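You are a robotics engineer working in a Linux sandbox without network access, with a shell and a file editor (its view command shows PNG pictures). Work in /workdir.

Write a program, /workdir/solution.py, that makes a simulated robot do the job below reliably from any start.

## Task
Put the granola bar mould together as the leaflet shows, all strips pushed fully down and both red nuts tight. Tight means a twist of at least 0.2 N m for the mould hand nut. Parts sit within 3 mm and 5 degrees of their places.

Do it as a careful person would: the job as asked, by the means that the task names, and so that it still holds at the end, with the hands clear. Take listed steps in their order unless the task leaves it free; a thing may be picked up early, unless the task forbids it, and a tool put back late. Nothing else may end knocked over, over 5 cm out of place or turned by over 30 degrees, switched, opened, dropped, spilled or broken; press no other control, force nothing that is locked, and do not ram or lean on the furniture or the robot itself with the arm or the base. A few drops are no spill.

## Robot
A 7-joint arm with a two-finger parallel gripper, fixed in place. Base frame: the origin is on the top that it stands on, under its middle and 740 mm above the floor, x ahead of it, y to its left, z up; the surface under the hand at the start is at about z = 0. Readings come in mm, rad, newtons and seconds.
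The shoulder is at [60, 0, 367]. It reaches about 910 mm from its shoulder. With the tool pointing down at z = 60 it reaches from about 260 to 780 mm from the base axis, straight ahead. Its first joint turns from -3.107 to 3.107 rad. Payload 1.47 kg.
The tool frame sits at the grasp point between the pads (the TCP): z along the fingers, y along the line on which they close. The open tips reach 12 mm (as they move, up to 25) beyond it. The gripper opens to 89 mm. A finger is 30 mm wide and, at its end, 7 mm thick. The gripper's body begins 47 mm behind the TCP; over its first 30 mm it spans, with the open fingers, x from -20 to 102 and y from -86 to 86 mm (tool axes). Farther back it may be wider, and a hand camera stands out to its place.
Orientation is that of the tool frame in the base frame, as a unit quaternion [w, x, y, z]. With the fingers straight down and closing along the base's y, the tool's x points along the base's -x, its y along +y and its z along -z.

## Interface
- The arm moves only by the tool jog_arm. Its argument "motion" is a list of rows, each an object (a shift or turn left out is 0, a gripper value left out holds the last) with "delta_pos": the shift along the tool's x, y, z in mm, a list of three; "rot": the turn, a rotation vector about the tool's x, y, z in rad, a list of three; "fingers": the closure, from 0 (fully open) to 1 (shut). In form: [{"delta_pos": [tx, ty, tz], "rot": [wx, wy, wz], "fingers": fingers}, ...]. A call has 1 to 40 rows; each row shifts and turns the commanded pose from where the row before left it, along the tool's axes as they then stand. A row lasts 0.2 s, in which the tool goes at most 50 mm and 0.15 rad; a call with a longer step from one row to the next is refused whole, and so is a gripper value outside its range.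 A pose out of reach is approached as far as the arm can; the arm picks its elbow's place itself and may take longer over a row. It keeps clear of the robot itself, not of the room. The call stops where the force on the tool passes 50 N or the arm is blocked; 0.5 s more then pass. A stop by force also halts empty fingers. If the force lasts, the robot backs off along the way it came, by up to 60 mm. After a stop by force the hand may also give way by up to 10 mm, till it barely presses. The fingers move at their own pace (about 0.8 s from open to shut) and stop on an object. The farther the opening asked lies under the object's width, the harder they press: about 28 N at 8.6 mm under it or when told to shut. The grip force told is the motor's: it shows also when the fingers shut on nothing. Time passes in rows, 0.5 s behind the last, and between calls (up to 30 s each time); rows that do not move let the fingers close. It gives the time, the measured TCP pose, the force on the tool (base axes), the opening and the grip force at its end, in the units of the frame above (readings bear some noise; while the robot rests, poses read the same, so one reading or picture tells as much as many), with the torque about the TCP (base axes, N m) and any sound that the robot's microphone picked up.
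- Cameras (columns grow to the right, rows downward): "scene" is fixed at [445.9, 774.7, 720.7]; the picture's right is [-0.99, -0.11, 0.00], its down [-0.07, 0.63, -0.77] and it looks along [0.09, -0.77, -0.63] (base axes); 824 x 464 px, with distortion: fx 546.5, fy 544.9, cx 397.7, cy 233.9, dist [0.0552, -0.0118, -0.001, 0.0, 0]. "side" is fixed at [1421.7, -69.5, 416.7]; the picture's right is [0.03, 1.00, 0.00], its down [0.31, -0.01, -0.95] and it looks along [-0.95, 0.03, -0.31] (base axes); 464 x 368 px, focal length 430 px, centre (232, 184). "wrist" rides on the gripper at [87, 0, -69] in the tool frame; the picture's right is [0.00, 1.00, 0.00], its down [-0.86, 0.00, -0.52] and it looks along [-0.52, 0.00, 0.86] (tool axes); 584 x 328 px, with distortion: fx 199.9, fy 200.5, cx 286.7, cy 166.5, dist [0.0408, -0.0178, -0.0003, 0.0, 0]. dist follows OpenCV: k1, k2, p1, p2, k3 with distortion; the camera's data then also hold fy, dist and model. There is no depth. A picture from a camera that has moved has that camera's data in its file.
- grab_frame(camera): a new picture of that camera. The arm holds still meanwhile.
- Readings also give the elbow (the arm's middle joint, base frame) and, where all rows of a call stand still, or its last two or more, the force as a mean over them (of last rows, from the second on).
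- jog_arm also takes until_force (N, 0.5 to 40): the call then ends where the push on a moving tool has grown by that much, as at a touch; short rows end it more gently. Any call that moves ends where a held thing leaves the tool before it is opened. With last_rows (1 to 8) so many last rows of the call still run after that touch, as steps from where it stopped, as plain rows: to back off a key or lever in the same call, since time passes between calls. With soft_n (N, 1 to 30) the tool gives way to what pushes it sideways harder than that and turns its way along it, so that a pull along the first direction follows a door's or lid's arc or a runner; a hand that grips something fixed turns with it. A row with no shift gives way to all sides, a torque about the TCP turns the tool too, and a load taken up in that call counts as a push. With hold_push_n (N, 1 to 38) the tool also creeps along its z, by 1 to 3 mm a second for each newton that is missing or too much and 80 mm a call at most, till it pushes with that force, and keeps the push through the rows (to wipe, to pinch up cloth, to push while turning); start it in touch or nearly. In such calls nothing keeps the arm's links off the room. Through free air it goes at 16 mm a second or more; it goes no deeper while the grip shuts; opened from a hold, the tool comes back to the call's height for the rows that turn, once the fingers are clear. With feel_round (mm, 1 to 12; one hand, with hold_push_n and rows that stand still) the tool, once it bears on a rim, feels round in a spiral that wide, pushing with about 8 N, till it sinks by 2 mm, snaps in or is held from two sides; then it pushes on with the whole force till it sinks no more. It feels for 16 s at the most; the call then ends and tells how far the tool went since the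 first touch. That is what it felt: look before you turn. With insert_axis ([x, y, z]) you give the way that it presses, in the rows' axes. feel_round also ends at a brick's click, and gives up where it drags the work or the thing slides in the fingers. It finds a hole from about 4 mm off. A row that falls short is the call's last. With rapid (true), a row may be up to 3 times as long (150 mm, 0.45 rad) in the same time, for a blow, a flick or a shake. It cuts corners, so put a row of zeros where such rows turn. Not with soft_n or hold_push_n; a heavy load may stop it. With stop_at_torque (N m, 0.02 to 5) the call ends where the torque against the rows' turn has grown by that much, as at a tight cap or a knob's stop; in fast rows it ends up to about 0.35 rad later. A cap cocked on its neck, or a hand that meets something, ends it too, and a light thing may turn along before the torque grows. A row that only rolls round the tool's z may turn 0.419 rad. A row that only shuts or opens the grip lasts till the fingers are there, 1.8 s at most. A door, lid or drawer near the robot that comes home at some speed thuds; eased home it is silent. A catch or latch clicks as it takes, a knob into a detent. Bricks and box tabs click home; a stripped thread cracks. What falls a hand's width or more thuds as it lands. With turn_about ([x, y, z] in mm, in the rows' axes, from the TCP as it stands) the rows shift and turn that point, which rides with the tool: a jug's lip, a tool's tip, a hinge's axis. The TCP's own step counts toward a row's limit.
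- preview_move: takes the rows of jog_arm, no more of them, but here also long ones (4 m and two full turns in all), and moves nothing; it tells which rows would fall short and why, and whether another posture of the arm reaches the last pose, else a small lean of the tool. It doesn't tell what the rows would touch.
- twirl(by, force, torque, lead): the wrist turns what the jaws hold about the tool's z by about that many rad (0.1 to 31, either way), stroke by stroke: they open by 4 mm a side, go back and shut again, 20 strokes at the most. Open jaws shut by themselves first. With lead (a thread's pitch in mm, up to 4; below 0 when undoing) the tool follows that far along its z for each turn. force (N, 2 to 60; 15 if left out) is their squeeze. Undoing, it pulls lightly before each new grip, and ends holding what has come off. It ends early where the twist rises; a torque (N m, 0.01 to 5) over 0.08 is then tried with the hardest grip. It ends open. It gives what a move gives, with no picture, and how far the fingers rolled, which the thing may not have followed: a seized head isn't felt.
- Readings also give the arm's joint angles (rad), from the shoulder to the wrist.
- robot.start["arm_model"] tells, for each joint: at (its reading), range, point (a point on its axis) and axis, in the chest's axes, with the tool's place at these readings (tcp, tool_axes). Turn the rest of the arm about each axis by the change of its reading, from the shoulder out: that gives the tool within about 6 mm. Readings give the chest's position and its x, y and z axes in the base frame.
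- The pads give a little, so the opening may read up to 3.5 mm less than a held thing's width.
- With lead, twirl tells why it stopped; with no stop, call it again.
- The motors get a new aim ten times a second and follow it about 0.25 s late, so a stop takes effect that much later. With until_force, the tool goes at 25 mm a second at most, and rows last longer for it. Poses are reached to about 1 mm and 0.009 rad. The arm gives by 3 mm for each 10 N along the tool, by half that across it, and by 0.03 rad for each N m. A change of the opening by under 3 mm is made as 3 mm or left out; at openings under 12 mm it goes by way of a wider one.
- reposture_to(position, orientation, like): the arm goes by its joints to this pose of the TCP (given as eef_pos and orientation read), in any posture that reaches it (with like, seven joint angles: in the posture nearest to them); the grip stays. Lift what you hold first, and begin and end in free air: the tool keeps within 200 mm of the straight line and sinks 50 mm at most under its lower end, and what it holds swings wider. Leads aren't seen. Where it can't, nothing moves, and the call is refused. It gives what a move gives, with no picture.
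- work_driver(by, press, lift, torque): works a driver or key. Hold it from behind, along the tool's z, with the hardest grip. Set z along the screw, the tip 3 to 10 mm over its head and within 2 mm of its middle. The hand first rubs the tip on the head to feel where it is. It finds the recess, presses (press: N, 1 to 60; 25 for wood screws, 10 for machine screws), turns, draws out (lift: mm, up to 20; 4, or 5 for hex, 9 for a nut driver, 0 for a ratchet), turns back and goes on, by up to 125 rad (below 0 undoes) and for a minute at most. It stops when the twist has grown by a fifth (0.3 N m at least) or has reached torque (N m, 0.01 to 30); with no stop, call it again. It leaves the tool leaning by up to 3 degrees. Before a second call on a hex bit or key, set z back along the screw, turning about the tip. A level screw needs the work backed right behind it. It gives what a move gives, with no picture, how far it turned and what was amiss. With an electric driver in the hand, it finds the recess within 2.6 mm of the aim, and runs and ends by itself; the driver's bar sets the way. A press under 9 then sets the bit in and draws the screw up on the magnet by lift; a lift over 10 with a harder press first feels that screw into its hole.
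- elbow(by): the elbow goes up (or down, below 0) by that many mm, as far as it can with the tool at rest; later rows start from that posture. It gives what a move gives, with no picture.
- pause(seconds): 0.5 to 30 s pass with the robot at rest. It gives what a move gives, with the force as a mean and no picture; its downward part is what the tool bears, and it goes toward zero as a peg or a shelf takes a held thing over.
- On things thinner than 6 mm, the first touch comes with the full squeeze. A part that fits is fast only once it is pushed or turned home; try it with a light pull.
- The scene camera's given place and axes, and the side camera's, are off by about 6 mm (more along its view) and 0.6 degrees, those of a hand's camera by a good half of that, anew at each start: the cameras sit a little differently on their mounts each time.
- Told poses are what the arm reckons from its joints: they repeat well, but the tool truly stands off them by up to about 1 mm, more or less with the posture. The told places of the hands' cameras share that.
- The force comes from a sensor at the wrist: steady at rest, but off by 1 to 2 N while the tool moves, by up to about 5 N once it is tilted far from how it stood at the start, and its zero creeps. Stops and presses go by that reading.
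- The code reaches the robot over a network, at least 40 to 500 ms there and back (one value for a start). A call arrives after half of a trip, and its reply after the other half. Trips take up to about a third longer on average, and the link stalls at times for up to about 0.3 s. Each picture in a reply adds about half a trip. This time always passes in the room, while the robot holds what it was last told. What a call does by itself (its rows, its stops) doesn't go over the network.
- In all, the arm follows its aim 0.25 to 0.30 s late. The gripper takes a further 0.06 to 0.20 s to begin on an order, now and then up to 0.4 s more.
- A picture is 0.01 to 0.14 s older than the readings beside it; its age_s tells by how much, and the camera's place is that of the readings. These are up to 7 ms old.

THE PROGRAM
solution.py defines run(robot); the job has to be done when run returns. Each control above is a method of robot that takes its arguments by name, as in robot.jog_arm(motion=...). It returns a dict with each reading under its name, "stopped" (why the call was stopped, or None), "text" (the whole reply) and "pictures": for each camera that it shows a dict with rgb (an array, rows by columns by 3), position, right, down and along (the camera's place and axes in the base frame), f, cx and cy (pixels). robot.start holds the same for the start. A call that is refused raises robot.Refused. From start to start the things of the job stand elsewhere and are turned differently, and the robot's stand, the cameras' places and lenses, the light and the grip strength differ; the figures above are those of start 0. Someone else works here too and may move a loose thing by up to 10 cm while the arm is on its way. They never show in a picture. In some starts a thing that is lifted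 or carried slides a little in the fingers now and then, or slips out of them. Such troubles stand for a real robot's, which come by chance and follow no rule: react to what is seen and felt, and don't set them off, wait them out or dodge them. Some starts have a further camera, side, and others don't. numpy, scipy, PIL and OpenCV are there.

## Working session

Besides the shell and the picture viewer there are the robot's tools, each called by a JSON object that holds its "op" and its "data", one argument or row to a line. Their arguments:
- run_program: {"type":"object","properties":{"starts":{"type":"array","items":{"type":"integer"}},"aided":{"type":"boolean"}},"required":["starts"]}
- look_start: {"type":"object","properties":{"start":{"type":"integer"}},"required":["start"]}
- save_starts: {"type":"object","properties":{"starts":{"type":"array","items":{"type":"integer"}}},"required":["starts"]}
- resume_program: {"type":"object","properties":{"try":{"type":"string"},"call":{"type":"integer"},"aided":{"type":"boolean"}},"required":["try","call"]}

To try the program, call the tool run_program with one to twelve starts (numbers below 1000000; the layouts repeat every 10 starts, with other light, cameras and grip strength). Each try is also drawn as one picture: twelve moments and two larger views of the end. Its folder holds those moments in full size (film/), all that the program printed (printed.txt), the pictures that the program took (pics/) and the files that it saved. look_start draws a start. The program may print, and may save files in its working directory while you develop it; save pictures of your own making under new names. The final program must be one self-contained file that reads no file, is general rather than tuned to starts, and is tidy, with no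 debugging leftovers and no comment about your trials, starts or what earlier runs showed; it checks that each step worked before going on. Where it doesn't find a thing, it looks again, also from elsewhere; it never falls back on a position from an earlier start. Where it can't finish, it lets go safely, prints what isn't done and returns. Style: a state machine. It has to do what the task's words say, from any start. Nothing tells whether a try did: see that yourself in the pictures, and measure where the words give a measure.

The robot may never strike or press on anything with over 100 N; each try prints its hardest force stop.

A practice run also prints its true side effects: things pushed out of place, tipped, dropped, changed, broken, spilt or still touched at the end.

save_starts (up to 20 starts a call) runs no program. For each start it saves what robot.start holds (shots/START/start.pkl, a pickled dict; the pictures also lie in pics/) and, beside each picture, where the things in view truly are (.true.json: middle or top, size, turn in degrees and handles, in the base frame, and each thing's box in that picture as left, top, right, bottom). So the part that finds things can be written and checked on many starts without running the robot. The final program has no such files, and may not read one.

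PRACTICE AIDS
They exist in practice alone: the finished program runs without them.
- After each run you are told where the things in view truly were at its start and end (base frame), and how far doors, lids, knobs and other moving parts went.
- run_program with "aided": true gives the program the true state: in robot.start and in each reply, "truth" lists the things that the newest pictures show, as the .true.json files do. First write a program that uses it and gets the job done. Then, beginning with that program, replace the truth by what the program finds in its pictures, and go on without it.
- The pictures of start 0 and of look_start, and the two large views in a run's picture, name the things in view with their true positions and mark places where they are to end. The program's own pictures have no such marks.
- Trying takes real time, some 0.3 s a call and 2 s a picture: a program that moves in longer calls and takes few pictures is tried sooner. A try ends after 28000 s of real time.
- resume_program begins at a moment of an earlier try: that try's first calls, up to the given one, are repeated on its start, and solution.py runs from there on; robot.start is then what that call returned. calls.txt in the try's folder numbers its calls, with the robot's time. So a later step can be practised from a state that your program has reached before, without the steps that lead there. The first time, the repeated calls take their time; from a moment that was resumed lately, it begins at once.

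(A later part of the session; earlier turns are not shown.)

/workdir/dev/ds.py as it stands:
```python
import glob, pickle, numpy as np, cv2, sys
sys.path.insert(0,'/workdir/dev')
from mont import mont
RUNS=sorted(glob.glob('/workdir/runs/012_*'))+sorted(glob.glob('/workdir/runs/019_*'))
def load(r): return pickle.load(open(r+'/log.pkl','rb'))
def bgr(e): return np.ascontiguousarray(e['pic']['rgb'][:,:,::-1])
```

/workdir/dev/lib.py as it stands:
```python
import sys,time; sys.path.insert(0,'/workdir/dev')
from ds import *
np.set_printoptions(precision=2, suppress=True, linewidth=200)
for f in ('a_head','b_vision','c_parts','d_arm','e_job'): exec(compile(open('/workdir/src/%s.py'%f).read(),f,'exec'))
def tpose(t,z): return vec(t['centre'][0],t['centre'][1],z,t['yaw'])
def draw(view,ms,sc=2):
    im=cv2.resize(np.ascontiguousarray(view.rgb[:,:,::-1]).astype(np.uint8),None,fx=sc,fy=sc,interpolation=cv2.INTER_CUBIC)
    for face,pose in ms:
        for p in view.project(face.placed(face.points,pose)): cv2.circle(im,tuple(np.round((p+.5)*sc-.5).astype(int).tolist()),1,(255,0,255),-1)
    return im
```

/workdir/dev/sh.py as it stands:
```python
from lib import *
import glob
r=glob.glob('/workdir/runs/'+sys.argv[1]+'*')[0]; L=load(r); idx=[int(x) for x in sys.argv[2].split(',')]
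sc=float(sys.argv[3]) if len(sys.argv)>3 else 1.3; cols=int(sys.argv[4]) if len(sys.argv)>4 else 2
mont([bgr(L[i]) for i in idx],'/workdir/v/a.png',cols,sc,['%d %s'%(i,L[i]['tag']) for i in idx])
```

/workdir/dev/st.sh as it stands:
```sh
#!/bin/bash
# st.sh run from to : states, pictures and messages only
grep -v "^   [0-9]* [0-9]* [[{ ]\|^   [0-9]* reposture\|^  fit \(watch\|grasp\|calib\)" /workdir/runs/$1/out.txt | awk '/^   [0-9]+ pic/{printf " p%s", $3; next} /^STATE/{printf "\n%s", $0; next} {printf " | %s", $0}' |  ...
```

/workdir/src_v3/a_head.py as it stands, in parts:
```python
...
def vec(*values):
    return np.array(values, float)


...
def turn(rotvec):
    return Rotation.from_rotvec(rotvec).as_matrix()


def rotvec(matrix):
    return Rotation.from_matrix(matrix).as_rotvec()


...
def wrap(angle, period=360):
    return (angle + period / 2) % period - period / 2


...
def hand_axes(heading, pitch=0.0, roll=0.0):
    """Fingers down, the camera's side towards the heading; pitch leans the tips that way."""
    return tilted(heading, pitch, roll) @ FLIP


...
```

View /workdir/v/a.png

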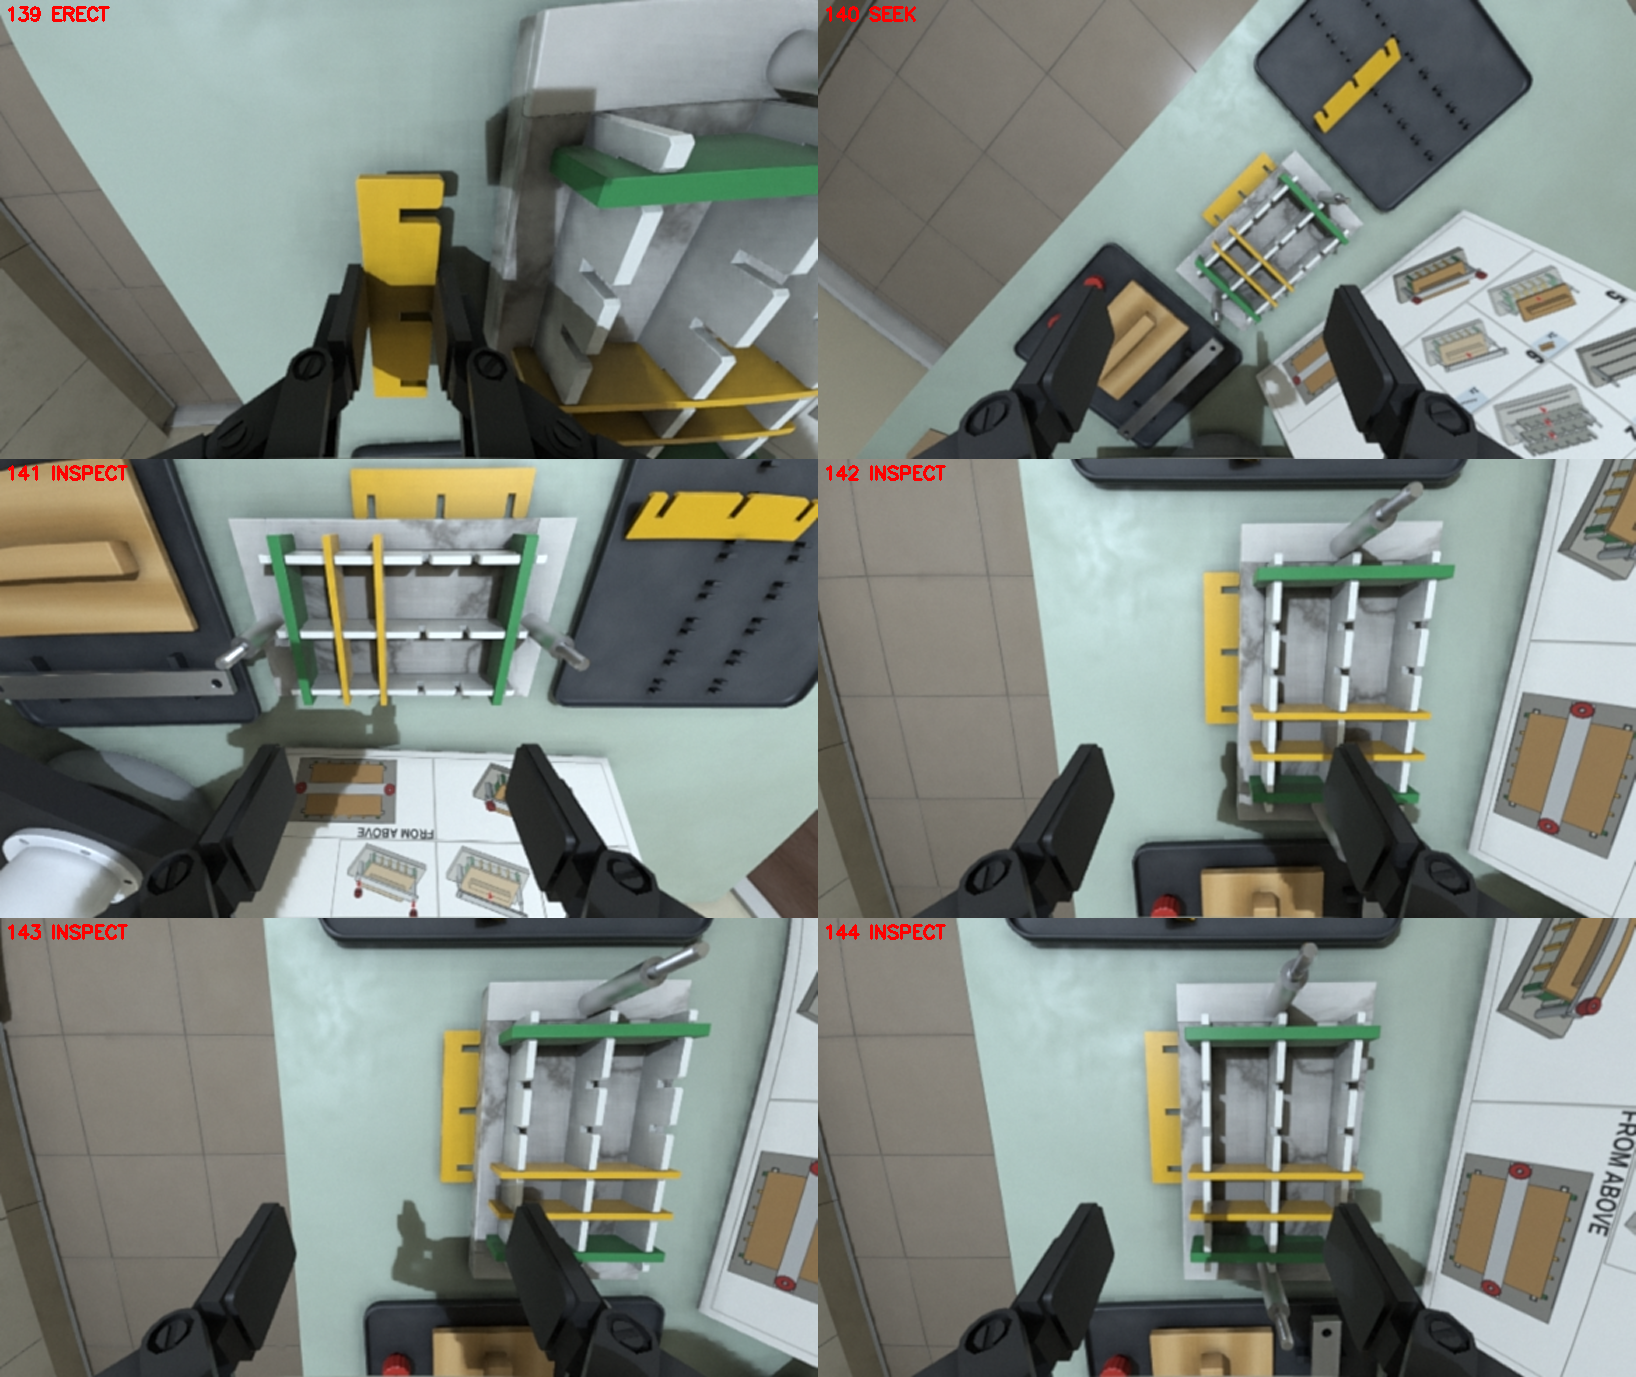

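```bash
cd /workdir; for f in $(grep -l "STATE STAND_CLEAR" runs/*/out.txt); do echo == $f; grep -A7 "STATE STAND_CLEAR" $f | cut -c1-110 | grep -v "^--" | awk '/STATE/{print; n=0; next} {n++; if(n>=3&&n<=6) print}'; done | head -150
```

```text
== runs/029_start40/out.txt
STATE STAND_CLEAR long rail call 198 
   201 3  [517.4, -18.9, 67.5] F [-0.1, -0.5, 0.2] Tz 0.01 w 20.7 t 339.4 J [  7  28  -8 130  11  23  35]  
   202 25 {'until_force': 5} [518.6, -18.5, 46.9] F [0.3, -0.1, 0.4] Tz 0.0 w 20.7 t 345.1 J [  6  31  -7 129 
   203 1  [518.3, -18.3, 47.6] F [0.1, 0.1, 0.2] Tz 0.0 w 20.7 t 346.0 J [  6  31  -7 129  12  20  34]  
   204 1  [518.0, -18.5, 48.6] F [-0.4, -0.3, 0.8] Tz 0.01 w 5.3 t 347.3 J [  6  31  -7 129  12  20  34]  
== runs/032_start42/out.txt
STATE STAND_CLEAR long rail call 268 
   271 3  [518.1, -18.6, 68.3] F [-1.3, 0.7, -0.8] Tz -0.02 w 20.8 t 518.9 J [ 16  29 -16 130  19  23  29]  
   272 25 {'until_force': 5} [518.7, -18.7, 47.3] F [-1.3, 0.6, -0.2] Tz -0.02 w 20.8 t 524.6 J [ 14  32 -14 1
   273 1  [518.7, -18.6, 48.5] F [-1.2, 0.4, -0.8] Tz -0.02 w 20.8 t 525.8 J [ 14  32 -14 129  21  21  28]  
   274 1  [518.7, -18.7, 49.5] F [-1.1, 0.5, -0.7] Tz -0.01 w 4.8 t 527.2 J [ 14  32 -14 129  21  21  28]  
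== runs/032_start46/out.txt
STATE STAND_CLEAR long rail call 220 
   223 3  [519.1, -17.8, 68.3] F [0.0, 0.6, 0.2] Tz 0.0 w 20.7 t 388.5 J [ -25   30   20  129  -25   25 -120] 
   224 25 {'until_force': 5} [519.5, -17.4, 47.1] F [0.2, 0.4, 0.4] Tz 0.0 w 20.7 t 394.2 J [ -23   33   18  1
   225 1  [519.1, -17.5, 48.1] F [0.2, 0.5, -0.2] Tz 0.0 w 20.7 t 395.1 J [ -23   33   18  128  -27   22 -118]
   226 1  [518.9, -18.5, 48.3] F [0.2, 0.6, 0.1] Tz 0.0 w 4.8 t 396.4 J [ -23   33   18  128  -27   22 -118]  
STATE STAND_CLEAR end wall call 4158 
   4161 3  [484.8, 19.1, 62.2] F [-1.4, 0.3, -1.4] Tz 0.03 w 24.0 t 7136.0 J [ -28   28   26  136  -34   22 -1
   4162 19 {'until_force': 5} [484.8, 19.1, 47.2] F [-1.5, 0.4, -0.4] Tz 0.02 w 24.0 t 7140.3 J [ -26   31   2
   4163 1  [485.0, 19.1, 48.3] F [-1.4, 0.2, -1.3] Tz 0.02 w 24.0 t 7141.2 J [ -26   31   24  135  -36   21 -1
   4164 1  [484.7, 19.0, 49.3] F [-1.5, 0.3, -1.4] Tz 0.02 w 8.1 t 7142.6 J [ -26   31   24  135  -36   21 -10
== runs/033_start40/out.txt
STATE STAND_CLEAR end wall call 223 
   226 3  [486.5, 18.4, 68.1] F [-2.1, 0.5, 14.7] Tz -0.04 w 30.4 t 401.3 J [ 15  24 -10 137  12  19  39]  
STAND_CLEAR: the arm fell short of its aim (out of reach)
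STATE SEEK end wall call 226 
STATE STAND_CLEAR end wall call 264 
   267 3  [481.8, 17.4, 67.6] F [-0.4, -0.4, -0.1] Tz 0.0 w 30.4 t 469.4 J [  -2   23    3  138   -4   19 -130
   268 25 {'until_force': 5} [482.8, 17.5, 54.7] F [0.8, 0.7, 0.8] Tz 0.0 w 30.4 t 473.4 J [  -1   26    3  13
   269 1  [482.3, 17.5, 55.5] F [1.6, 1.8, -0.8] Tz -0.01 w 30.4 t 474.3 J [  -2   26    3  138   -4   17 -130
   270 1  [482.1, 17.2, 56.0] F [1.1, 1.6, -0.6] Tz -0.02 w 30.4 t 475.8 J [  -2   26    4  138   -4   17 -130
== runs/033_start44/out.txt
STATE STAND_CLEAR long rail call 152 
   155 3  [518.4, -19.2, 68.5] F [0.1, 0.5, -0.1] Tz 0.0 w 21.1 t 285.1 J [ -23   29   18  129  -22   25 -121]
   156 25 {'until_force': 5} [518.5, -18.7, 47.1] F [-0.1, 0.3, 0.7] Tz 0.01 w 21.1 t 290.7 J [ -21   33   16 
   157 1  [518.3, -18.7, 48.4] F [-0.1, 0.3, 0.2] Tz 0.01 w 21.1 t 291.6 J [ -21   33   16  128  -24   22 -120
   158 1  [518.2, -18.3, 49.2] F [0.0, 0.4, 0.1] Tz 0.01 w 4.8 t 292.9 J [ -21   32   17  128  -24   23 -120] 
STATE STAND_CLEAR long rail call 334 
   337 3  [518.2, -19.9, 68.6] F [0.3, 0.0, -0.1] Tz 0.01 w 35.5 t 625.3 J [ -31   31   26  129  -31   26 -115
   338 26 {'until_force': 5} [518.3, -19.4, 46.9] F [-0.1, -0.2, 0.5] Tz 0.01 w 35.5 t 631.1 J [ -29   34   23
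   339 1  [518.5, -19.6, 48.4] F [0.0, -0.2, -0.2] Tz 0.0 w 35.5 t 632.1 J [ -29   34   24  128  -34   24 -113
   340 1  [518.5, -19.5, 48.3] F [0.1, -0.4, -0.3] Tz 0.01 w 35.5 t 633.0 J [ -29   34   24  128  -34   24 -11
STATE STAND_CLEAR long rail call 382 
   385 3  [518.2, -19.9, 68.9] F [0.3, 0.1, -0.3] Tz 0.0 w 34.8 t 709.4 J [ -50   39   45  127  -52   35 -101]
   386 26 {'until_force': 5} [518.0, -19.7, 46.6] F [0.0, 0.2, 0.2] Tz 0.0 w 34.8 t 715.2 J [-47  42  42 125 -
   387 1  [518.1, -20.1, 48.2] F [0.0, 0.0, -0.3] Tz 0.0 w 34.8 t 716.1 J [-48  42  42 125 -55  33 -99]  
   388 1  [518.0, -20.0, 48.2] F [0.0, 0.1, -0.4] Tz 0.01 w 34.8 t 717.0 J [-48  42  42 125 -55  33 -99]  
STATE STAND_CLEAR long rail call 427 
   430 3  [518.1, -19.6, 68.2] F [0.2, 0.0, -0.4] Tz -0.01 w 34.8 t 792.1 J [ -48   38   43  127  -49   33 -10
   431 25 {'until_force': 5} [518.1, -20.2, 46.9] F [0.0, -0.2, 0.4] Tz 0.0 w 34.8 t 797.8 J [ -45   41   39  
   432 1  [518.3, -20.1, 47.6] F [-0.2, 0.2, -0.6] Tz 0.0 w 34.8 t 798.7 J [ -45   41   39  126  -52   31 -101
   433 1  [518.3, -20.1, 47.5] F [-0.1, 0.0, -0.6] Tz 0.0 w 34.8 t 799.6 J [ -45   41   39  126  -52   31 -101
STATE STAND_CLEAR long rail call 513 
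   516 3  [517.7, -19.2, 68.2] F [-0.1, -0.1, -0.8] Tz 0.0 w 34.8 t 941.4 J [ -12   28    8  130  -10   22 -13
   517 25 {'until_force': 5} [518.7, -19.4, 46.8] F [0.0, -0.2, 0.3] Tz 0.0 w 34.8 t 947.4 J [ -11   31    7  
   518 1  [518.6, -19.5, 48.5] F [-0.4, 0.0, -0.3] Tz 0.0 w 34.8 t 948.3 J [ -11   31    7  129  -12   20 -129
   519 1  [518.6, -19.5, 48.6] F [-0.1, -0.1, -0.8] Tz 0.0 w 34.8 t 949.2 J [ -11   31    8  129  -12   20 -12
STATE STAND_CLEAR long rail call 588 
   591 3  [518.1, -20.5, 67.6] F [0.0, -0.4, -0.3] Tz 0.01 w 34.8 t 1069.4 J [ -2  28  -1 130   0  23  42]  
   592 25 {'until_force': 5} [518.5, -20.3, 46.5] F [-0.5, -0.4, 0.1] Tz 0.0 w 34.8 t 1075.2 J [ -2  31  -1 12
   593 1  [518.6, -20.0, 47.5] F [0.3, -0.5, -0.8] Tz 0.0 w 34.8 t 1076.1 J [ -2  31  -1 129   0  20  42]  
   594 1  [518.2, -20.2, 48.2] F [0.5, 0.0, -0.8] Tz 0.0 w 34.8 t 1077.0 J [ -2  31  -1 129   0  20  42]  
STATE STAND_CLEAR long rail call 635 
   638 3  [517.8, -18.3, 68.4] F [0.2, -0.4, -0.4] Tz 0.0 w 21.1 t 1150.1 J [ -22   29   18  130  -22   24 -12
   639 25 {'until_force': 5} [518.3, -18.3, 47.3] F [0.4, -0.7, 0.2] Tz 0.0 w 21.1 t 1155.6 J [ -20   32   16 
   640 1  [518.1, -18.2, 48.0] F [0.0, -0.4, -0.6] Tz -0.01 w 21.6 t 1156.5 J [ -21   32   16  129  -24   21 -
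   641 1  [518.2, -18.1, 49.5] F [0.3, -0.4, -0.3] Tz 0.0 w 4.8 t 1157.8 J [ -21   32   16  129  -24   22 -120
STATE STAND_CLEAR divider call 920 
   923 3  [530.2, -31.5, 68.9] F [0.6, -0.8, 1.4] Tz 0.01 w 21.1 t 1663.0 J [ -29   32   23  127  -27   26 -11
STAND_CLEAR: the arm fell short of its aim (stopped in row 3: the force on the tool passed its limit at 74 N (
STATE SEEK divider call 923 
== runs/033_start46/out.txt
STATE STAND_CLEAR long rail call 176 
   179 3  [518.3, -17.5, 68.4] F [0.2, 0.2, -0.1] Tz 0.01 w 20.7 t 328.8 J [ -25   30   21  129  -26   25 -118
   180 26 {'until_force': 5} [519.3, -17.7, 47.2] F [0.0, 0.1, 0.4] Tz 0.0 w 20.7 t 334.6 J [ -24   33   19  1
   181 1  [519.2, -17.6, 48.5] F [-0.2, 0.2, -0.3] Tz 0.0 w 20.7 t 335.6 J [ -24   33   19  128  -28   22 -117
   182 1  [519.1, -17.6, 49.2] F [-0.2, 0.2, -0.2] Tz 0.01 w 4.8 t 337.1 J [ -24   33   19  128  -28   23 -117
== runs/033_start47/out.txt
STATE STAND_CLEAR long rail call 191 
   194 3  [517.2, -20.3, 68.3] F [-0.1, 0.0, -0.3] Tz 0.0 w 35.5 t 352.1 J [ -39   34   34  128  -40   28 -109
   195 25 {'until_force': 5} [517.4, -20.2, 46.8] F [-0.1, 1.0, 0.4] Tz 0.0 w 35.5 t 357.7 J [ -37   37   30  
   196 1  [517.4, -20.2, 47.6] F [-0.1, 0.6, -0.3] Tz 0.0 w 35.5 t 358.5 J [ -37   37   30  127  -43   26 -107
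   197 1  [517.5, -20.2, 47.6] F [-0.1, 0.4, -0.4] Tz 0.0 w 35.5 t 359.4 J [ -37   37   30  127  -43   26 -107
STATE STAND_CLEAR long rail call 320 
   323 3  [518.6, -19.2, 68.5] F [0.0, 0.6, 0.4] Tz 0.0 w 21.1 t 562.9 J [ -31   31   26  129  -31   26 -116] 
   324 26 {'until_force': 5} [518.6, -19.2, 47.5] F [-0.5, 0.6, 0.8] Tz -0.01 w 21.1 t 568.3 J [ -29   34   23
   325 1  [518.9, -19.3, 48.4] F [-0.5, 0.3, 0.1] Tz -0.01 w 21.1 t 569.1 J [ -29   34   24  128  -33   24 -11
   326 1  [518.9, -19.2, 48.3] F [-0.2, 0.5, 0.3] Tz -0.02 w 5.1 t 570.4 J [ -29   34   24  128  -33   24 -114
```

```bash
cd /workdir; dev/st.sh 033_start44 1 80 | cut -c1-170; cd dev; python3 sh.py 033_start44 30,31,33,34 1.4 2
```

```text
1:  | PLAN {1: 129.13110231131571, 4: 70.31548039812483, 5: 87.253205015703}
2: SURVEY long rail call 0 p0 p1 p2
3: CALIBRATE long rail call 9 p3 p4 p5 p6 p7 p8
4: SEEK long rail call 27 p9
5: AIM long rail call 31 [ 609.18 -340.4 38.96 136.75] p10
6: GRASP long rail call 34 [ 609.16 -341.53 39.44 136.71] p11
7: CARRY long rail call 41 p12
8: SEAT long rail call 44 
9: CHECK long rail call 51 | long rail is in place
10: SEEK long rail call 57 p13
11: AIM long rail call 62 [ 630.19 -318.19 38.92 136.79] p14
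12: GRASP long rail call 65 [ 630.46 -318.89 39.56 136.74] p15
13: CARRY long rail call 72 | FORCED DROP long rail [ 630.1 -319.3 180.5] | long rail: slipped out of the fingers in CARRY
14: SEEK long rail call 76 p16
15: INSPECT long rail call 80 [ 691.71 -317.36 13.5 117.47] p17 p18 p19 p20 p21 p22 p23 p24 | box [ 686.43 -316.34 43.63] [-63.35 5.3 -16.95 0.87] [0.13, 0.16, 0.16, 0.13
16: RETRIEVE long rail call 103 
17: LAY_FLAT long rail call 110 
18: INSPECT long rail call 117 [544.99 7.17 13.5 -44.95] p25 p26 p27 p28 p29 | box [544.39 6.17 4.54] [-43.82 0.32 -4.42 0.43] [0.1, 0.12, 0.1, 0.09]
19: RETRIEVE long rail call 129 
20: ERECT long rail call 141 p30 | dips [(1.8104492187500014), (115.35458984375002)]
21: STAND_CLEAR long rail call 152 
22: AIM long rail call 164 [544. 7.2 35.5 135.06] p31 | AIM: the long rail is no longer where it was seen
23: INSPECT long rail call 166 [544. 7.2 35.5 135.06] p32 p33 p34 p35 p36 p37 p38 p39 p40 | INSPECT: the long rail is no longer where it was seen
24: SEEK long rail call 191 p41
25: AIM long rail call 195 [ 654.48 -291.66 39.65 136.84] p42
26: GRASP long rail call 198 [ 655.3 -292.85 39.93 136.73] p43
27: CARRY long rail call 205 p44
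28: SEAT long rail call 208 
29: CHECK long rail call 215 | long rail is in place
30: SEEK long rail call 221 p45 p46
31: AIM long rail call 228 [553.41 -3.78 38.29 135.02] p47
32: GRASP long rail call 230 [554.21 -3.04 37.88 135. ] p48
33: CARRY long rail call 237 p49
34: SEAT long rail call 240 | SEAT: the arm fell short of its aim (out of reach)
35: CARRY long rail call 264 p50
36: SEAT long rail call 267 | SEAT: the arm fell short of its aim (out of reach)
37: LAY_FLAT long rail call 291 
38: INSPECT long rail call 298 [544.76 7.02 13.5 -44.97] p51 p52 p53 p54 p55 | box [545.67 8.92 4.74] [-45.29 0.07 -1.72 0.47] [0.12, 0.13, 0.09, 0.1]
39: RETRIEVE long rail call 316 
40: ERECT long rail call 323 p56 | dips [(0.7925781249999773), (134.17812500000002)]
41: STAND_CLEAR long rail call 334 | STAND_CLEAR: the long rail has not come upright
42: SEEK long rail call 341 p57
43: INSPECT long rail call 347 [547.64 7.44 13.5 135. ] p58 p59 p60 p61 p62 | box [546.99 7.73 3.21] [-45.53 1.25 -7.38 0.38] [0.11, 0.12, 0.1, 0.09]
44: RETRIEVE long rail call 363 
45: ERECT long rail call 371 p63 | dips [(-0.07968750000000568), (101.01464843750001)]
46: STAND_CLEAR long rail call 382 | STAND_CLEAR: the long rail has not come upright
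47: SEEK long rail call 389 p64
48: INSPECT long rail call 394 [561.54 45.02 13.5 140.19] p65 p66 p67 p68 p69 | box [561.17 45.9 3.71] [-40.04 1.33 -5.8 0.44] [0.1, 0.1, 0.1, 0.09]
49: RETRIEVE long rail call 408 
50: ERECT long rail call 416 p70 | dips [(0.48847656249998295), (109.09609375)]
51: STAND_CLEAR long rail call 427 | STAND_CLEAR: the long rail has not come upright
52: SEEK long rail call 434 p71
53: INSPECT long rail call 440 [601.47 45.11 13.5 145.67] p72 p73 p74 p75 p76 | box [600.95 45.01 3.4 ] [-34.45 1.54 -7.16 0.53] [0.11, 0.11, 0.09, 0.08]
54: RETRIEVE long rail call 457 
55: LAY_FLAT long rail call 465 
56: INSPECT long rail call 472 [544.67 6.86 13.5 -44.98] p77 p78 p79 p80 p81 | box [541.45 3.6 3.84] [-44.75 0.28 -5.9 0.46] [0.11, 0.12, 0.11, 0.07]
57: RETRIEVE long rail call 489 
58: ERECT long rail call 502 p82 | dips [(0.6209960937499943), (108.18828125)]
59: STAND_CLEAR long rail call 513 | STAND_CLEAR: the long rail has not come upright
60: SEEK long rail call 520 p83
61: INSPECT long rail call 525 [587.6 61.95 13.5 137.6 ] p84 p85 p86 p87 p88 | box [587.31 62.97 4.15] [-42.29 1.02 -4.44 0.32] [0.1, 0.1, 0.1, 0.09]
62: RETRIEVE long rail call 536 
63: LAY_FLAT long rail call 544 
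64: INSPECT long rail call 551 [544.76 6.88 13.5 -44.96] p89 p90 p91 p92 p93 | box [545.36 7. 4.08] [-45.73 0.49 -4.19 0.36] [0.13, 0.13, 0.11, 0.09]
65: RETRIEVE long rail call 569 
66: ERECT long rail call 577 p94 | dips [(195.43876953125), (0.5764648437499886)]
67: STAND_CLEAR long rail call 588 | STAND_CLEAR: the long rail has not come upright
68: SEEK long rail call 595 p95
69: INSPECT long rail call 600 [546.31 6.54 13.5 136.47] p96 p97 p98 p99 p100 | box [545.54 6.35 4.97] [-43.34 0.39 -2.83 0.38] [0.11, 0.13, 0.1, 0.09]
70: RETRIEVE long rail call 616 
71: ERECT long rail call 624 p101 | dips [(0.022070312499977263), (112.39658203124999)]
72: STAND_CLEAR long rail call 635 
73: AIM long rail call 647 [544.8 7.1 35.5 135.07] p102
74: GRASP long rail call 649 [536.92 15.05 35.31 134.8 ] p103
75: CARRY long rail call 656 p104
76: SEAT long rail call 659 
77: CHECK long rail call 666 | long rail is in place
78: SEEK end wall call 672 p105
79: AIM end wall call 677 [ 738.51 -202.38 33.5 136.74] p106
80: GRASP end wall call 680 [ 738.58 -203.21 32.96 136.61] p107
```

View /workdir/v/a.png

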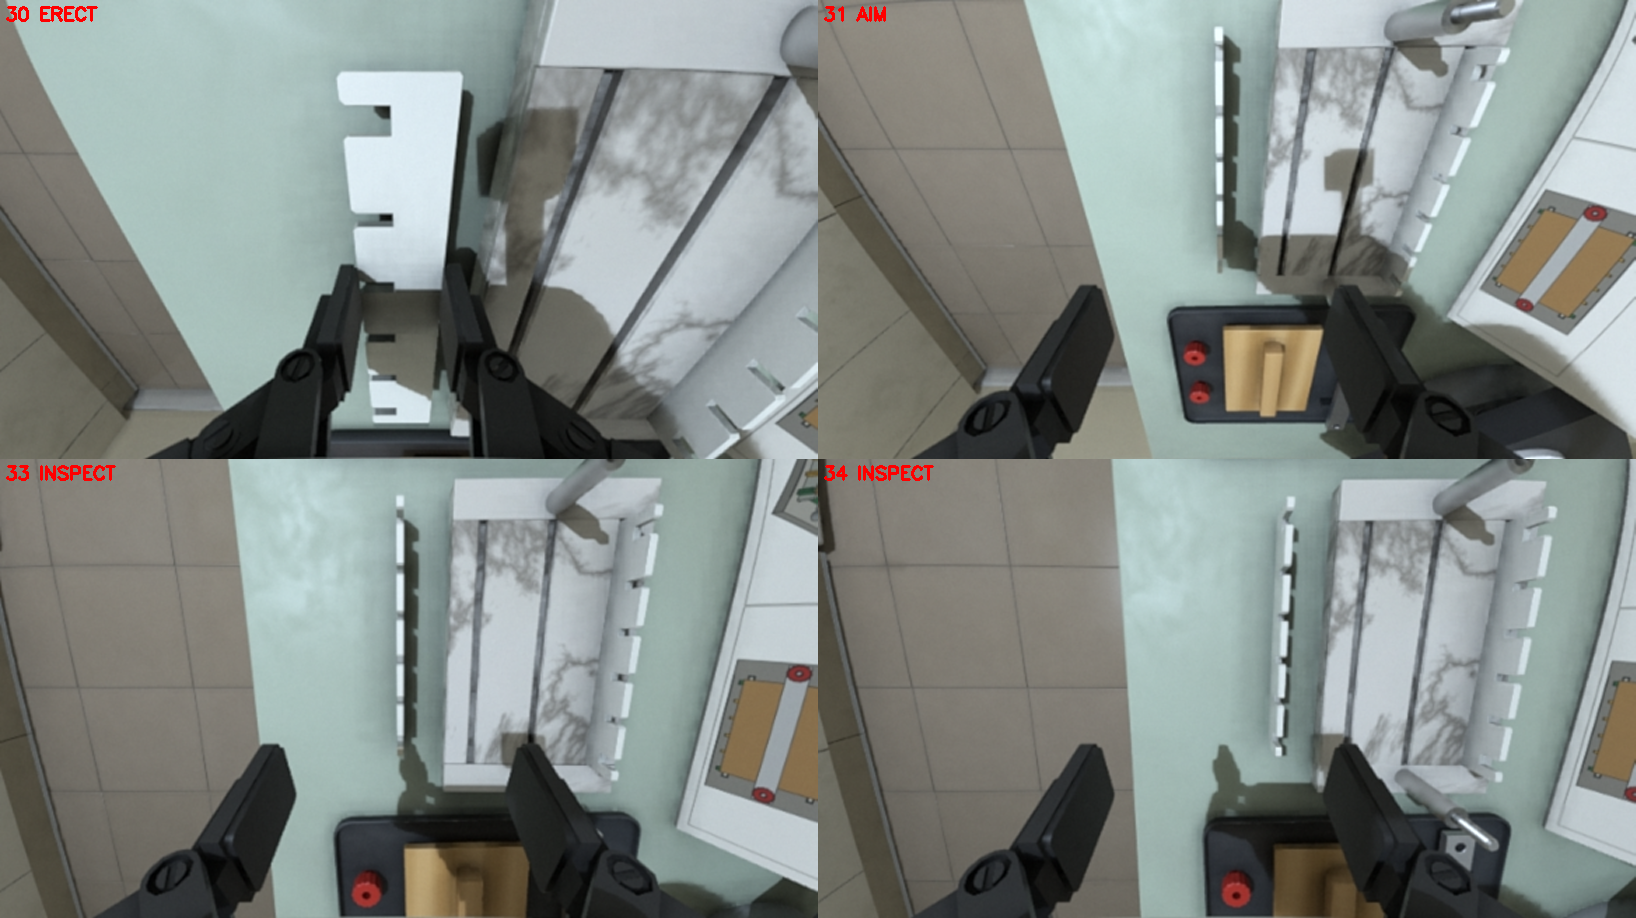

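```bash
cd /workdir; awk '/STATE AIM long rail call 228/{c=1} c&&c<52{print; c++}' runs/033_start44/out.txt | cut -c1-175
```

```text
STATE AIM long rail call 228 [553.41  -3.78  38.29 135.02]
   229 15  [556.3, -7.1, 179.4] F [-0.2, 0.0, 0.1] Tz 0.0 w 88.8 t 411.3 J [  9  17 -10 121   4  42  41]  
   230 pic 47
STATE GRASP long rail call 230 [554.21  -3.04  37.88 135.  ]
   231 1  [556.4, -7.2, 179.4] F [-0.2, 0.0, 0.2] Tz 0.0 w 21.1 t 413.3 J [  9  17 -10 121   4  42  41]  
   232 1  [554.1, -2.9, 179.3] F [0.0, 0.0, 0.0] Tz -0.01 w 21.1 t 414.2 J [  9  17 -10 122   5  41  41]  
   233 5  [554.3, -2.6, 78.6] F [-0.4, 0.0, 0.0] Tz 0.0 w 21.1 t 416.0 J [  7  30  -7 123   8  27  39]  
   234 13 {'until_force': 7} [554.2, -2.3, 40.8] F [-0.1, -0.3, -0.1] Tz -0.01 w 21.1 t 419.3 J [  6  36  -6 122  10  23  38]  
   235 1  [554.3, -2.3, 40.9] F [-0.1, -0.2, 0.1] Tz -0.01 w 4.8 t 420.6 J [  6  36  -6 122  10  23  38]  
   236 pic 48
  fit grasp [554.2   -2.78  37.09 135.12] [0.54 0.71 0.   1.   1.   0.  ] 
   237 2  [553.6, -2.8, 62.4] F [0.0, -0.2, -0.2] Tz -0.02 w 4.8 t 422.0 J [  7  33  -7 122   9  26  38]  
STATE CARRY long rail call 237 
   238 4  [553.8, -2.6, 180.5] F [-0.1, 0.2, -0.5] Tz 0.01 w 4.8 t 423.5 J [  9  17 -10 122   5  42  41]  
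   239 14  [454.6, -82.3, 190.4] F [0.3, 0.1, -0.3] Tz 0.0 w 4.8 t 427.0 J [ -5   1  -7 141   1  38 -57]  
   240 pic 49
  fit watch_slab [463.29 -74.49  21.54 135.06] [0.95 0.1  0.87 0.68] 
STATE SEAT long rail call 240 (array([463.39, -74.48,  21.5 , 135.03]), 'table -0.5 jaw 0.43')
   241 14  [489.7, -47.5, 179.6] F [-0.2, -0.2, -0.1] Tz 0.0 w 4.8 t 430.9 J [  1   7  -8 136   2  37  37]  
   242 23 {'until_force': 8} [490.6, -46.6, 78.6] F [-0.2, 0.1, 0.0] Tz -0.01 w 4.8 t 436.2 J [  0  23  -6 136   6  21  34]  
   243 19 {'until_force': 8} [491.3, -47.4, 62.9] F [0.4, 0.1, -0.2] Tz 0.0 w 4.8 t 439.7 J [  0  26  -5 136   7  19  33] stopped in row 14: the force on the tool changed by a
   244 1  [489.8, -47.2, 66.9] F [-0.2, -0.1, -0.5] Tz 0.0 w 4.8 t 440.6 J [  0  25  -5 136   7  19  34]  
   245 3  [499.1, -36.6, 66.3] F [0.1, 0.0, -0.4] Tz -0.01 w 4.8 t 442.0 J [  0  26  -4 135   7  19  34]  
   246 10 {'until_force': 5} [499.2, -36.7, 62.2] F [-0.6, 0.0, 0.3] Tz -0.01 w 4.8 t 443.9 J [  0  26  -4 134   8  19  34] stopped in row 6: the force on the tool changed by 
   247 20 {'hold_push_n': 10} [500.2, -37.4, 59.4] F [-1.1, 0.4, 10.3] Tz 0.05 w 4.8 t 448.6 J [  0  27  -4 133   8  20  34]  
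   248 1  [497.7, -36.5, 59.5] F [0.9, -0.3, 2.8] Tz 0.02 w 4.8 t 449.5 J [  0  27  -4 134   8  20  34]  
   249 3  [496.5, -35.1, 60.1] F [2.2, 0.9, 3.8] Tz -0.07 w 5.3 t 450.8 J [  0  27  -4 134   8  19  34]  
   250 7 {'until_force': 5} [496.0, -34.8, 59.7] F [2.3, 1.7, 0.1] Tz -0.02 w 5.3 t 452.0 J [  0  27  -4 135   8  19  34] stopped in row 3: the force on the tool changed by as
   251 20 {'hold_push_n': 10} [496.7, -34.6, 59.3] F [0.2, 0.5, 10.5] Tz -0.07 w 4.8 t 456.8 J [  1  27  -5 134   7  19  35]  
   252 1  [496.3, -34.6, 59.3] F [2.6, 1.5, 1.1] Tz -0.02 w 5.3 t 457.6 J [  1  27  -5 135   7  19  35]  
   253 3  [500.1, -37.2, 59.2] F [0.0, -0.9, 3.1] Tz -0.1 w 4.8 t 459.0 J [  1  27  -5 134   7  19  35]  
   254 7 {'until_force': 5} [499.6, -37.1, 59.2] F [0.1, 0.0, 0.0] Tz -0.01 w 4.8 t 460.2 J [  1  27  -5 134   7  19  35] stopped in row 3: the force on the tool changed by as
   255 20 {'hold_push_n': 10} [499.9, -37.2, 59.0] F [0.4, -1.3, 8.8] Tz -0.01 w 4.8 t 464.9 J [  1  27  -5 134   8  19  34]  
   256 1  [498.4, -36.8, 59.2] F [1.2, 0.5, 2.6] Tz -0.02 w 4.8 t 465.9 J [  0  27  -4 134   8  19  34]  
   257 3  [497.1, -35.0, 59.1] F [-0.9, 0.5, 2.3] Tz -0.04 w 5.3 t 467.2 J [  1  27  -5 134   7  19  34]  
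   258 7 {'until_force': 5} [497.1, -35.0, 59.1] F [0.3, 0.6, 1.0] Tz -0.09 w 5.3 t 468.3 J [  1  27  -4 134   8  19  34] stopped in row 2: the force on the tool changed by as
   259 20 {'hold_push_n': 10} [497.4, -35.1, 58.9] F [0.2, -0.4, 8.9] Tz -0.06 w 4.8 t 473.1 J [  1  27  -5 134   7  19  34]  
   260 1  [496.5, -34.1, 58.8] F [1.7, 0.2, 1.8] Tz -0.08 w 5.3 t 474.0 J [  1  27  -5 134   7  19  35]  
   261 3  [498.1, -36.6, 58.7] F [0.3, 2.0, 5.3] Tz -0.05 w 5.3 t 475.3 J [  1  27  -5 134   8  19  34]  
   262 7 {'until_force': 5} [498.2, -36.6, 58.7] F [0.9, 1.7, 0.8] Tz -0.06 w 5.3 t 476.5 J [  1  27  -5 134   7  19  34] stopped in row 3: the force on the tool changed by as
   263 20 {'hold_push_n': 10} [499.9, -36.9, 58.5] F [-0.6, 0.8, 10.2] Tz 0.02 w 4.8 t 481.2 J [  3  28  -6 133   6  21  36]  
   264 3  [497.7, -35.2, 62.0] F [2.8, 2.5, -1.5] Tz 0.12 w 5.3 t 482.5 J [  2  27  -6 133   6  22  36]  
SEAT: the arm fell short of its aim (out of reach)
STATE CARRY long rail call 264 
   265 4  [496.7, -36.0, 181.0] F [0.2, 0.1, 0.1] Tz 0.0 w 4.8 t 484.0 J [  5   9 -10 133   1  40  40]  
   266 14  [454.2, -83.6, 190.3] F [0.0, 0.1, -0.4] Tz 0.01 w 4.8 t 487.5 J [ -3   1  -9 141  -1  38 -56]  
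   267 pic 50
  fit watch_slab [463.56 -74.19  21.48 135.03] [0.9  0.1  0.87 0.76] 
STATE SEAT long rail call 267 (array([463.48, -74.33,  21.5 , 135.03]), 'table -0.5 jaw 0.43')
   268 14  [489.7, -46.7, 180.4] F [0.0, 0.0, -0.4] Tz 0.0 w 4.8 t 491.3 J [  3   6  -9 136   2  36  37]  
   269 23 {'until_force': 8} [491.0, -46.5, 79.7] F [-0.3, 0.2, 0.1] Tz 0.01 w 4.8 t 496.6 J [  1  23  -6 137   8  20  33]  
```

```bash
cd /workdir; python3 -c "
import pickle,glob
s=pickle.load(open(glob.glob('shots/*/start.pkl')[0],'rb'))
import pprint; pprint.pprint(s['arm_model'],width=200); print(s['joint angles'])"; cat dev/lib.py; grep -n "call" runs/033_start44/calls.txt | head -3; sed -n 905,912p runs/033_start44/calls.txt | cut -c1-200; grep "fit calibrate" runs/033_start44/out.txt runs/033_start40/out.txt; grep "STATE SEAT" runs/033_start40/out.txt | tail -1;  grep "STATE SEAT" runs/033_start44/out.txt | tail -1
```

```text
{'at': [-0.65747, -0.1946, 0.13265, 2.25706, 0.0288, 1.07826, 2.60106],
 'axis': [[0.0, 0.0, 1.0], [0.6111, 0.7915, 0.0], [-0.1531, 0.1182, 0.9811], [0.5031, 0.8639, -0.0256], [0.755, -0.4537, -0.4734], [0.515, 0.8572, -0.0002], [-0.0006, 0.0001, -1.0]],
 'point': [[60.0, 0.0, 0.0], [60.0, 0.0, 0.0], [15.1, 34.6, 287.5], [59.8, 8.9, 297.6], [351.0, -163.4, 203.7], [351.0, -163.4, 203.7], [416.1, -202.6, 106.6]],
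 'range': [[-3.05433, 3.05433], [-2.02458, 2.05949], [-3.05433, 3.05433], [-0.05236, 3.15905], [-3.05433, 3.05433], [-1.65806, 3.10669], [-3.05433, 3.05433]],
 'slides': [False, False, False, False, False, False, False],
 'tcp': [416.0, -202.5, -43.2],
 'tool_axes': [[-1.0, 0.0004, 0.0006], [0.0004, 1.0, 0.0001], [-0.0006, 0.0001, -1.0]]}
[-0.658, -0.195, 0.133, 2.257, 0.03, 1.079, 2.601]
import sys,time; sys.path.insert(0,'/workdir/dev')
from ds import *
np.set_printoptions(precision=2, suppress=True, linewidth=200)
for f in ('a_head','b_vision','c_parts','d_arm','e_job'): exec(compile(open('/workdir/src/%s.py'%f).read(),f,'exec'))
def tpose(t,z): return vec(t['centre'][0],t['centre'][1],z,t['yaw'])
def draw(view,ms,sc=2):
    im=cv2.resize(np.ascontiguousarray(view.rgb[:,:,::-1]).astype(np.uint8),None,fx=sc,fy=sc,interpolation=cv2.INTER_CUBIC)
    for face,pose in ms:
        for p in view.project(face.placed(face.points,pose)): cv2.circle(im,tuple(np.round((p+.5)*sc-.5).astype(int).tolist()),1,(255,0,255),-1)
    return im
905 1630.6 s jog_arm
906 1631.5 s jog_arm
907 1633.3 s jog_arm
908 1635.0 s jog_arm
909 1636.3 s jog_arm
910 1636.5 s grab_frame
911 1637.7 s jog_arm
912 1644.2 s jog_arm
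runs/033_start44/out.txt:  fit calibrate [463.75 -74.14  21.62 135.03] [0.9  0.95 0.94 0.87 1.   0.98] [ 0.91 -0.57  1.15 -5.81 -2.26  0.36]
runs/033_start44/out.txt:  fit calibrate [463.77 -74.13  21.73 135.05] [0.87 0.97 0.95 0.87 1.   0.99] [ 0.87 -0.63  1.11 -6.21 -1.96  0.18]
runs/033_start40/out.txt:  fit calibrate [462.66 -73.48  20.94 135.06] [0.89 0.95 0.94 0.87 0.99 0.99] [-0.5   1.16  6.72  1.95  2.58  1.23]
runs/033_start40/out.txt:  fit calibrate [462.7  -73.46  20.99 135.11] [0.84 0.96 0.94 0.87 1.   1.  ] [-0.62  1.02  6.8   1.43  3.28  0.56]
STATE SEAT long rail call 125 (array([462.62, -73.75,  20.9 , 135.12]), 'table -1.1 jaw -0.07')
STATE SEAT divider call 821 (array([463.65, -74.42,  21.5 , 135.05]), 'table -0.5 jaw 0.47')
```

```bash
cd /workdir/dev; cat > ik.py <<'EOF'
from lib import *
import pickle,glob
s=pickle.load(open(glob.glob('../shots/*/start.pkl')[0],'rb')); M=s['arm_model']; C=vec(0,0,367)
def fk(q):
    R=np.eye(3); t=np.zeros(3); pts=[]
    for a,p,q0,qq in zip(M['axis'],M['point'],M['at'],q):
        a=np.array(a); p=np.array(p); pts.append(R@p+t+C)
        r=turn(a/np.linalg.norm(a)*(qq-q0)); t=t+R@(p-r@p); R=R@r
    return R@np.array(M['tcp'])+t+C, R@np.array(M['tool_axes']).T, pts
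def ik(place,axes,like):
    def f(q):
        p,R,_=fk(q); return np.r_[(p-place),rotvec(R.T@axes)*300,(q-like)*3]
    r=least_squares(f,like); return r.x,np.abs(r.fun[:6]).max()
if __name__=='__main__':
  for place in (vec(545,7,280),vec(600,-150,280)):
    for heading,roll in ((45,1),(225,-1)):
        q=np.radians([0,10,0,130,0,40,wrap(0-heading)])
        for L in (0,30,60,90,115):
            ax=hand_axes(heading,0,-roll*L)
            q,e=ik(place,ax,q); print(place,heading,L,ax[:,2],np.degrees(q).round(),round(e,2),'wrist',fk(q)[2][4].round(),fk(q)[2][6].round(),'elbow',fk(q)[2][3].round())
EOF
python3 ik.py
```

```text
[545.   7. 280.] 45 0 [ 0.  0. -1.] [  0.   6.   0. 118.  -0.  56. -44.] 0.01 wrist [469.   6. 527.] [545.   7. 430.] elbow [141.   1. 653.]
[545.   7. 280.] 45 30 [ 0.35 -0.35 -0.87] [  2.  -3.   6. 135. -42.  36.  -6.] 0.08 wrist [400.  45. 490.] [492.  60. 410.] elbow [ 96.   6. 662.]
[545.   7. 280.] 45 60 [ 0.61 -0.61 -0.5 ] [  7.  -1.  11. 141. -89.  50.  42.] 0.06 wrist [372. 100. 448.] [453.  99. 355.] elbow [106.  16. 661.]
[545.   7. 280.] 45 90 [ 0.71 -0.71 -0.  ] [  18.   16.   12.  142. -106.   87.   67.] 0.04 wrist [350. 161. 350.] [439. 113. 280.] elbow [179.  49. 636.]
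[545.   7. 280.] 45 115 [ 0.64 -0.64  0.42] [  26.   37.    5.  135. -109.  115.   80.] 0.03 wrist [355. 178. 244.] [449. 103. 217.] elbow [254.  99. 570.]
[545.   7. 280.] 225 0 [ 0.  0. -1.] [  0.   6.   0. 118.  -0.  56. 136.] 0.01 wrist [469.   6. 527.] [545.   7. 430.] elbow [141.   1. 653.]
[545.   7. 280.] 225 30 [ 0.35 -0.35 -0.87] [  2.  -3.   6. 135. -42.  36. 174.] 0.08 wrist [400.  45. 490.] [492.  60. 410.] elbow [ 96.   6. 662.]
[545.   7. 280.] 225 60 [ 0.61 -0.61 -0.5 ] [  7.  -1.  11. 141. -89.  50. 222.] 0.06 wrist [372. 100. 448.] [453.  99. 355.] elbow [106.  16. 661.]
[545.   7. 280.] 225 90 [ 0.71 -0.71 -0.  ] [  18.   15.   12.  142. -106.   87.  247.] 0.04 wrist [350. 161. 350.] [439. 113. 280.] elbow [179.  49. 636.]
[545.   7. 280.] 225 115 [ 0.64 -0.64  0.42] [  26.   37.    5.  135. -109.  115.  260.] 0.03 wrist [355. 178. 244.] [449. 103. 217.] elbow [253.  99. 570.]
[ 600. -150.  280.] 45 0 [ 0.  0. -1.] [-12.  20.  -5. 100.   2.  61. -62.] 0.04 wrist [ 527. -128.  527.] [ 600. -150.  430.] elbow [204. -34. 626.]
[ 600. -150.  280.] 45 30 [ 0.35 -0.35 -0.87] [ -5.   7.  -9. 126. -35.  25. -29.] 0.11 wrist [443. -87. 476.] [547. -97. 410.] elbow [148. -15. 651.]
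[ 600. -150.  280.] 45 60 [ 0.61 -0.61 -0.5 ] [  -3.    7.   -6.  131. -110.   32.   44.] 0.12 wrist [429. -56. 449.] [508. -58. 355.] elbow [146. -10. 652.]
[ 600. -150.  280.] 45 90 [ 0.71 -0.71 -0.  ] [   5.   17.   -4.  138. -131.   73.   72.] 0.05 wrist [409.   8. 352.] [494. -44. 280.] elbow [196.   8. 632.]
[ 600. -150.  280.] 45 115 [ 0.64 -0.64  0.42] [  11.   38.   -7.  133. -131.  106.   85.] 0.03 wrist [414.  26. 244.] [504. -54. 217.] elbow [277.  35. 568.]
[ 600. -150.  280.] 225 0 [ 0.  0. -1.] [-12.  20.  -5. 100.   2.  61. 118.] 0.04 wrist [ 527. -128.  527.] [ 600. -150.  430.] elbow [204. -34. 626.]
[ 600. -150.  280.] 225 30 [ 0.35 -0.35 -0.87] [ -5.   7.  -9. 126. -35.  25. 151.] 0.11 wrist [443. -87. 476.] [547. -97. 410.] elbow [148. -15. 651.]
[ 600. -150.  280.] 225 60 [ 0.61 -0.61 -0.5 ] [  -3.    7.   -6.  131. -110.   32.  224.] 0.12 wrist [429. -56. 449.] [508. -58. 355.] elbow [146. -10. 652.]
[ 600. -150.  280.] 225 90 [ 0.71 -0.71 -0.  ] [   5.   17.   -4.  138. -131.   73.  252.] 0.05 wrist [409.   8. 353.] [494. -44. 280.] elbow [196.   8. 632.]
[ 600. -150.  280.] 225 115 [ 0.64 -0.64  0.42] [  11.   38.   -7.  133. -131.  106.  265.] 0.03 wrist [414.  26. 244.] [504. -54. 217.] elbow [277.  35. 568.]
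```

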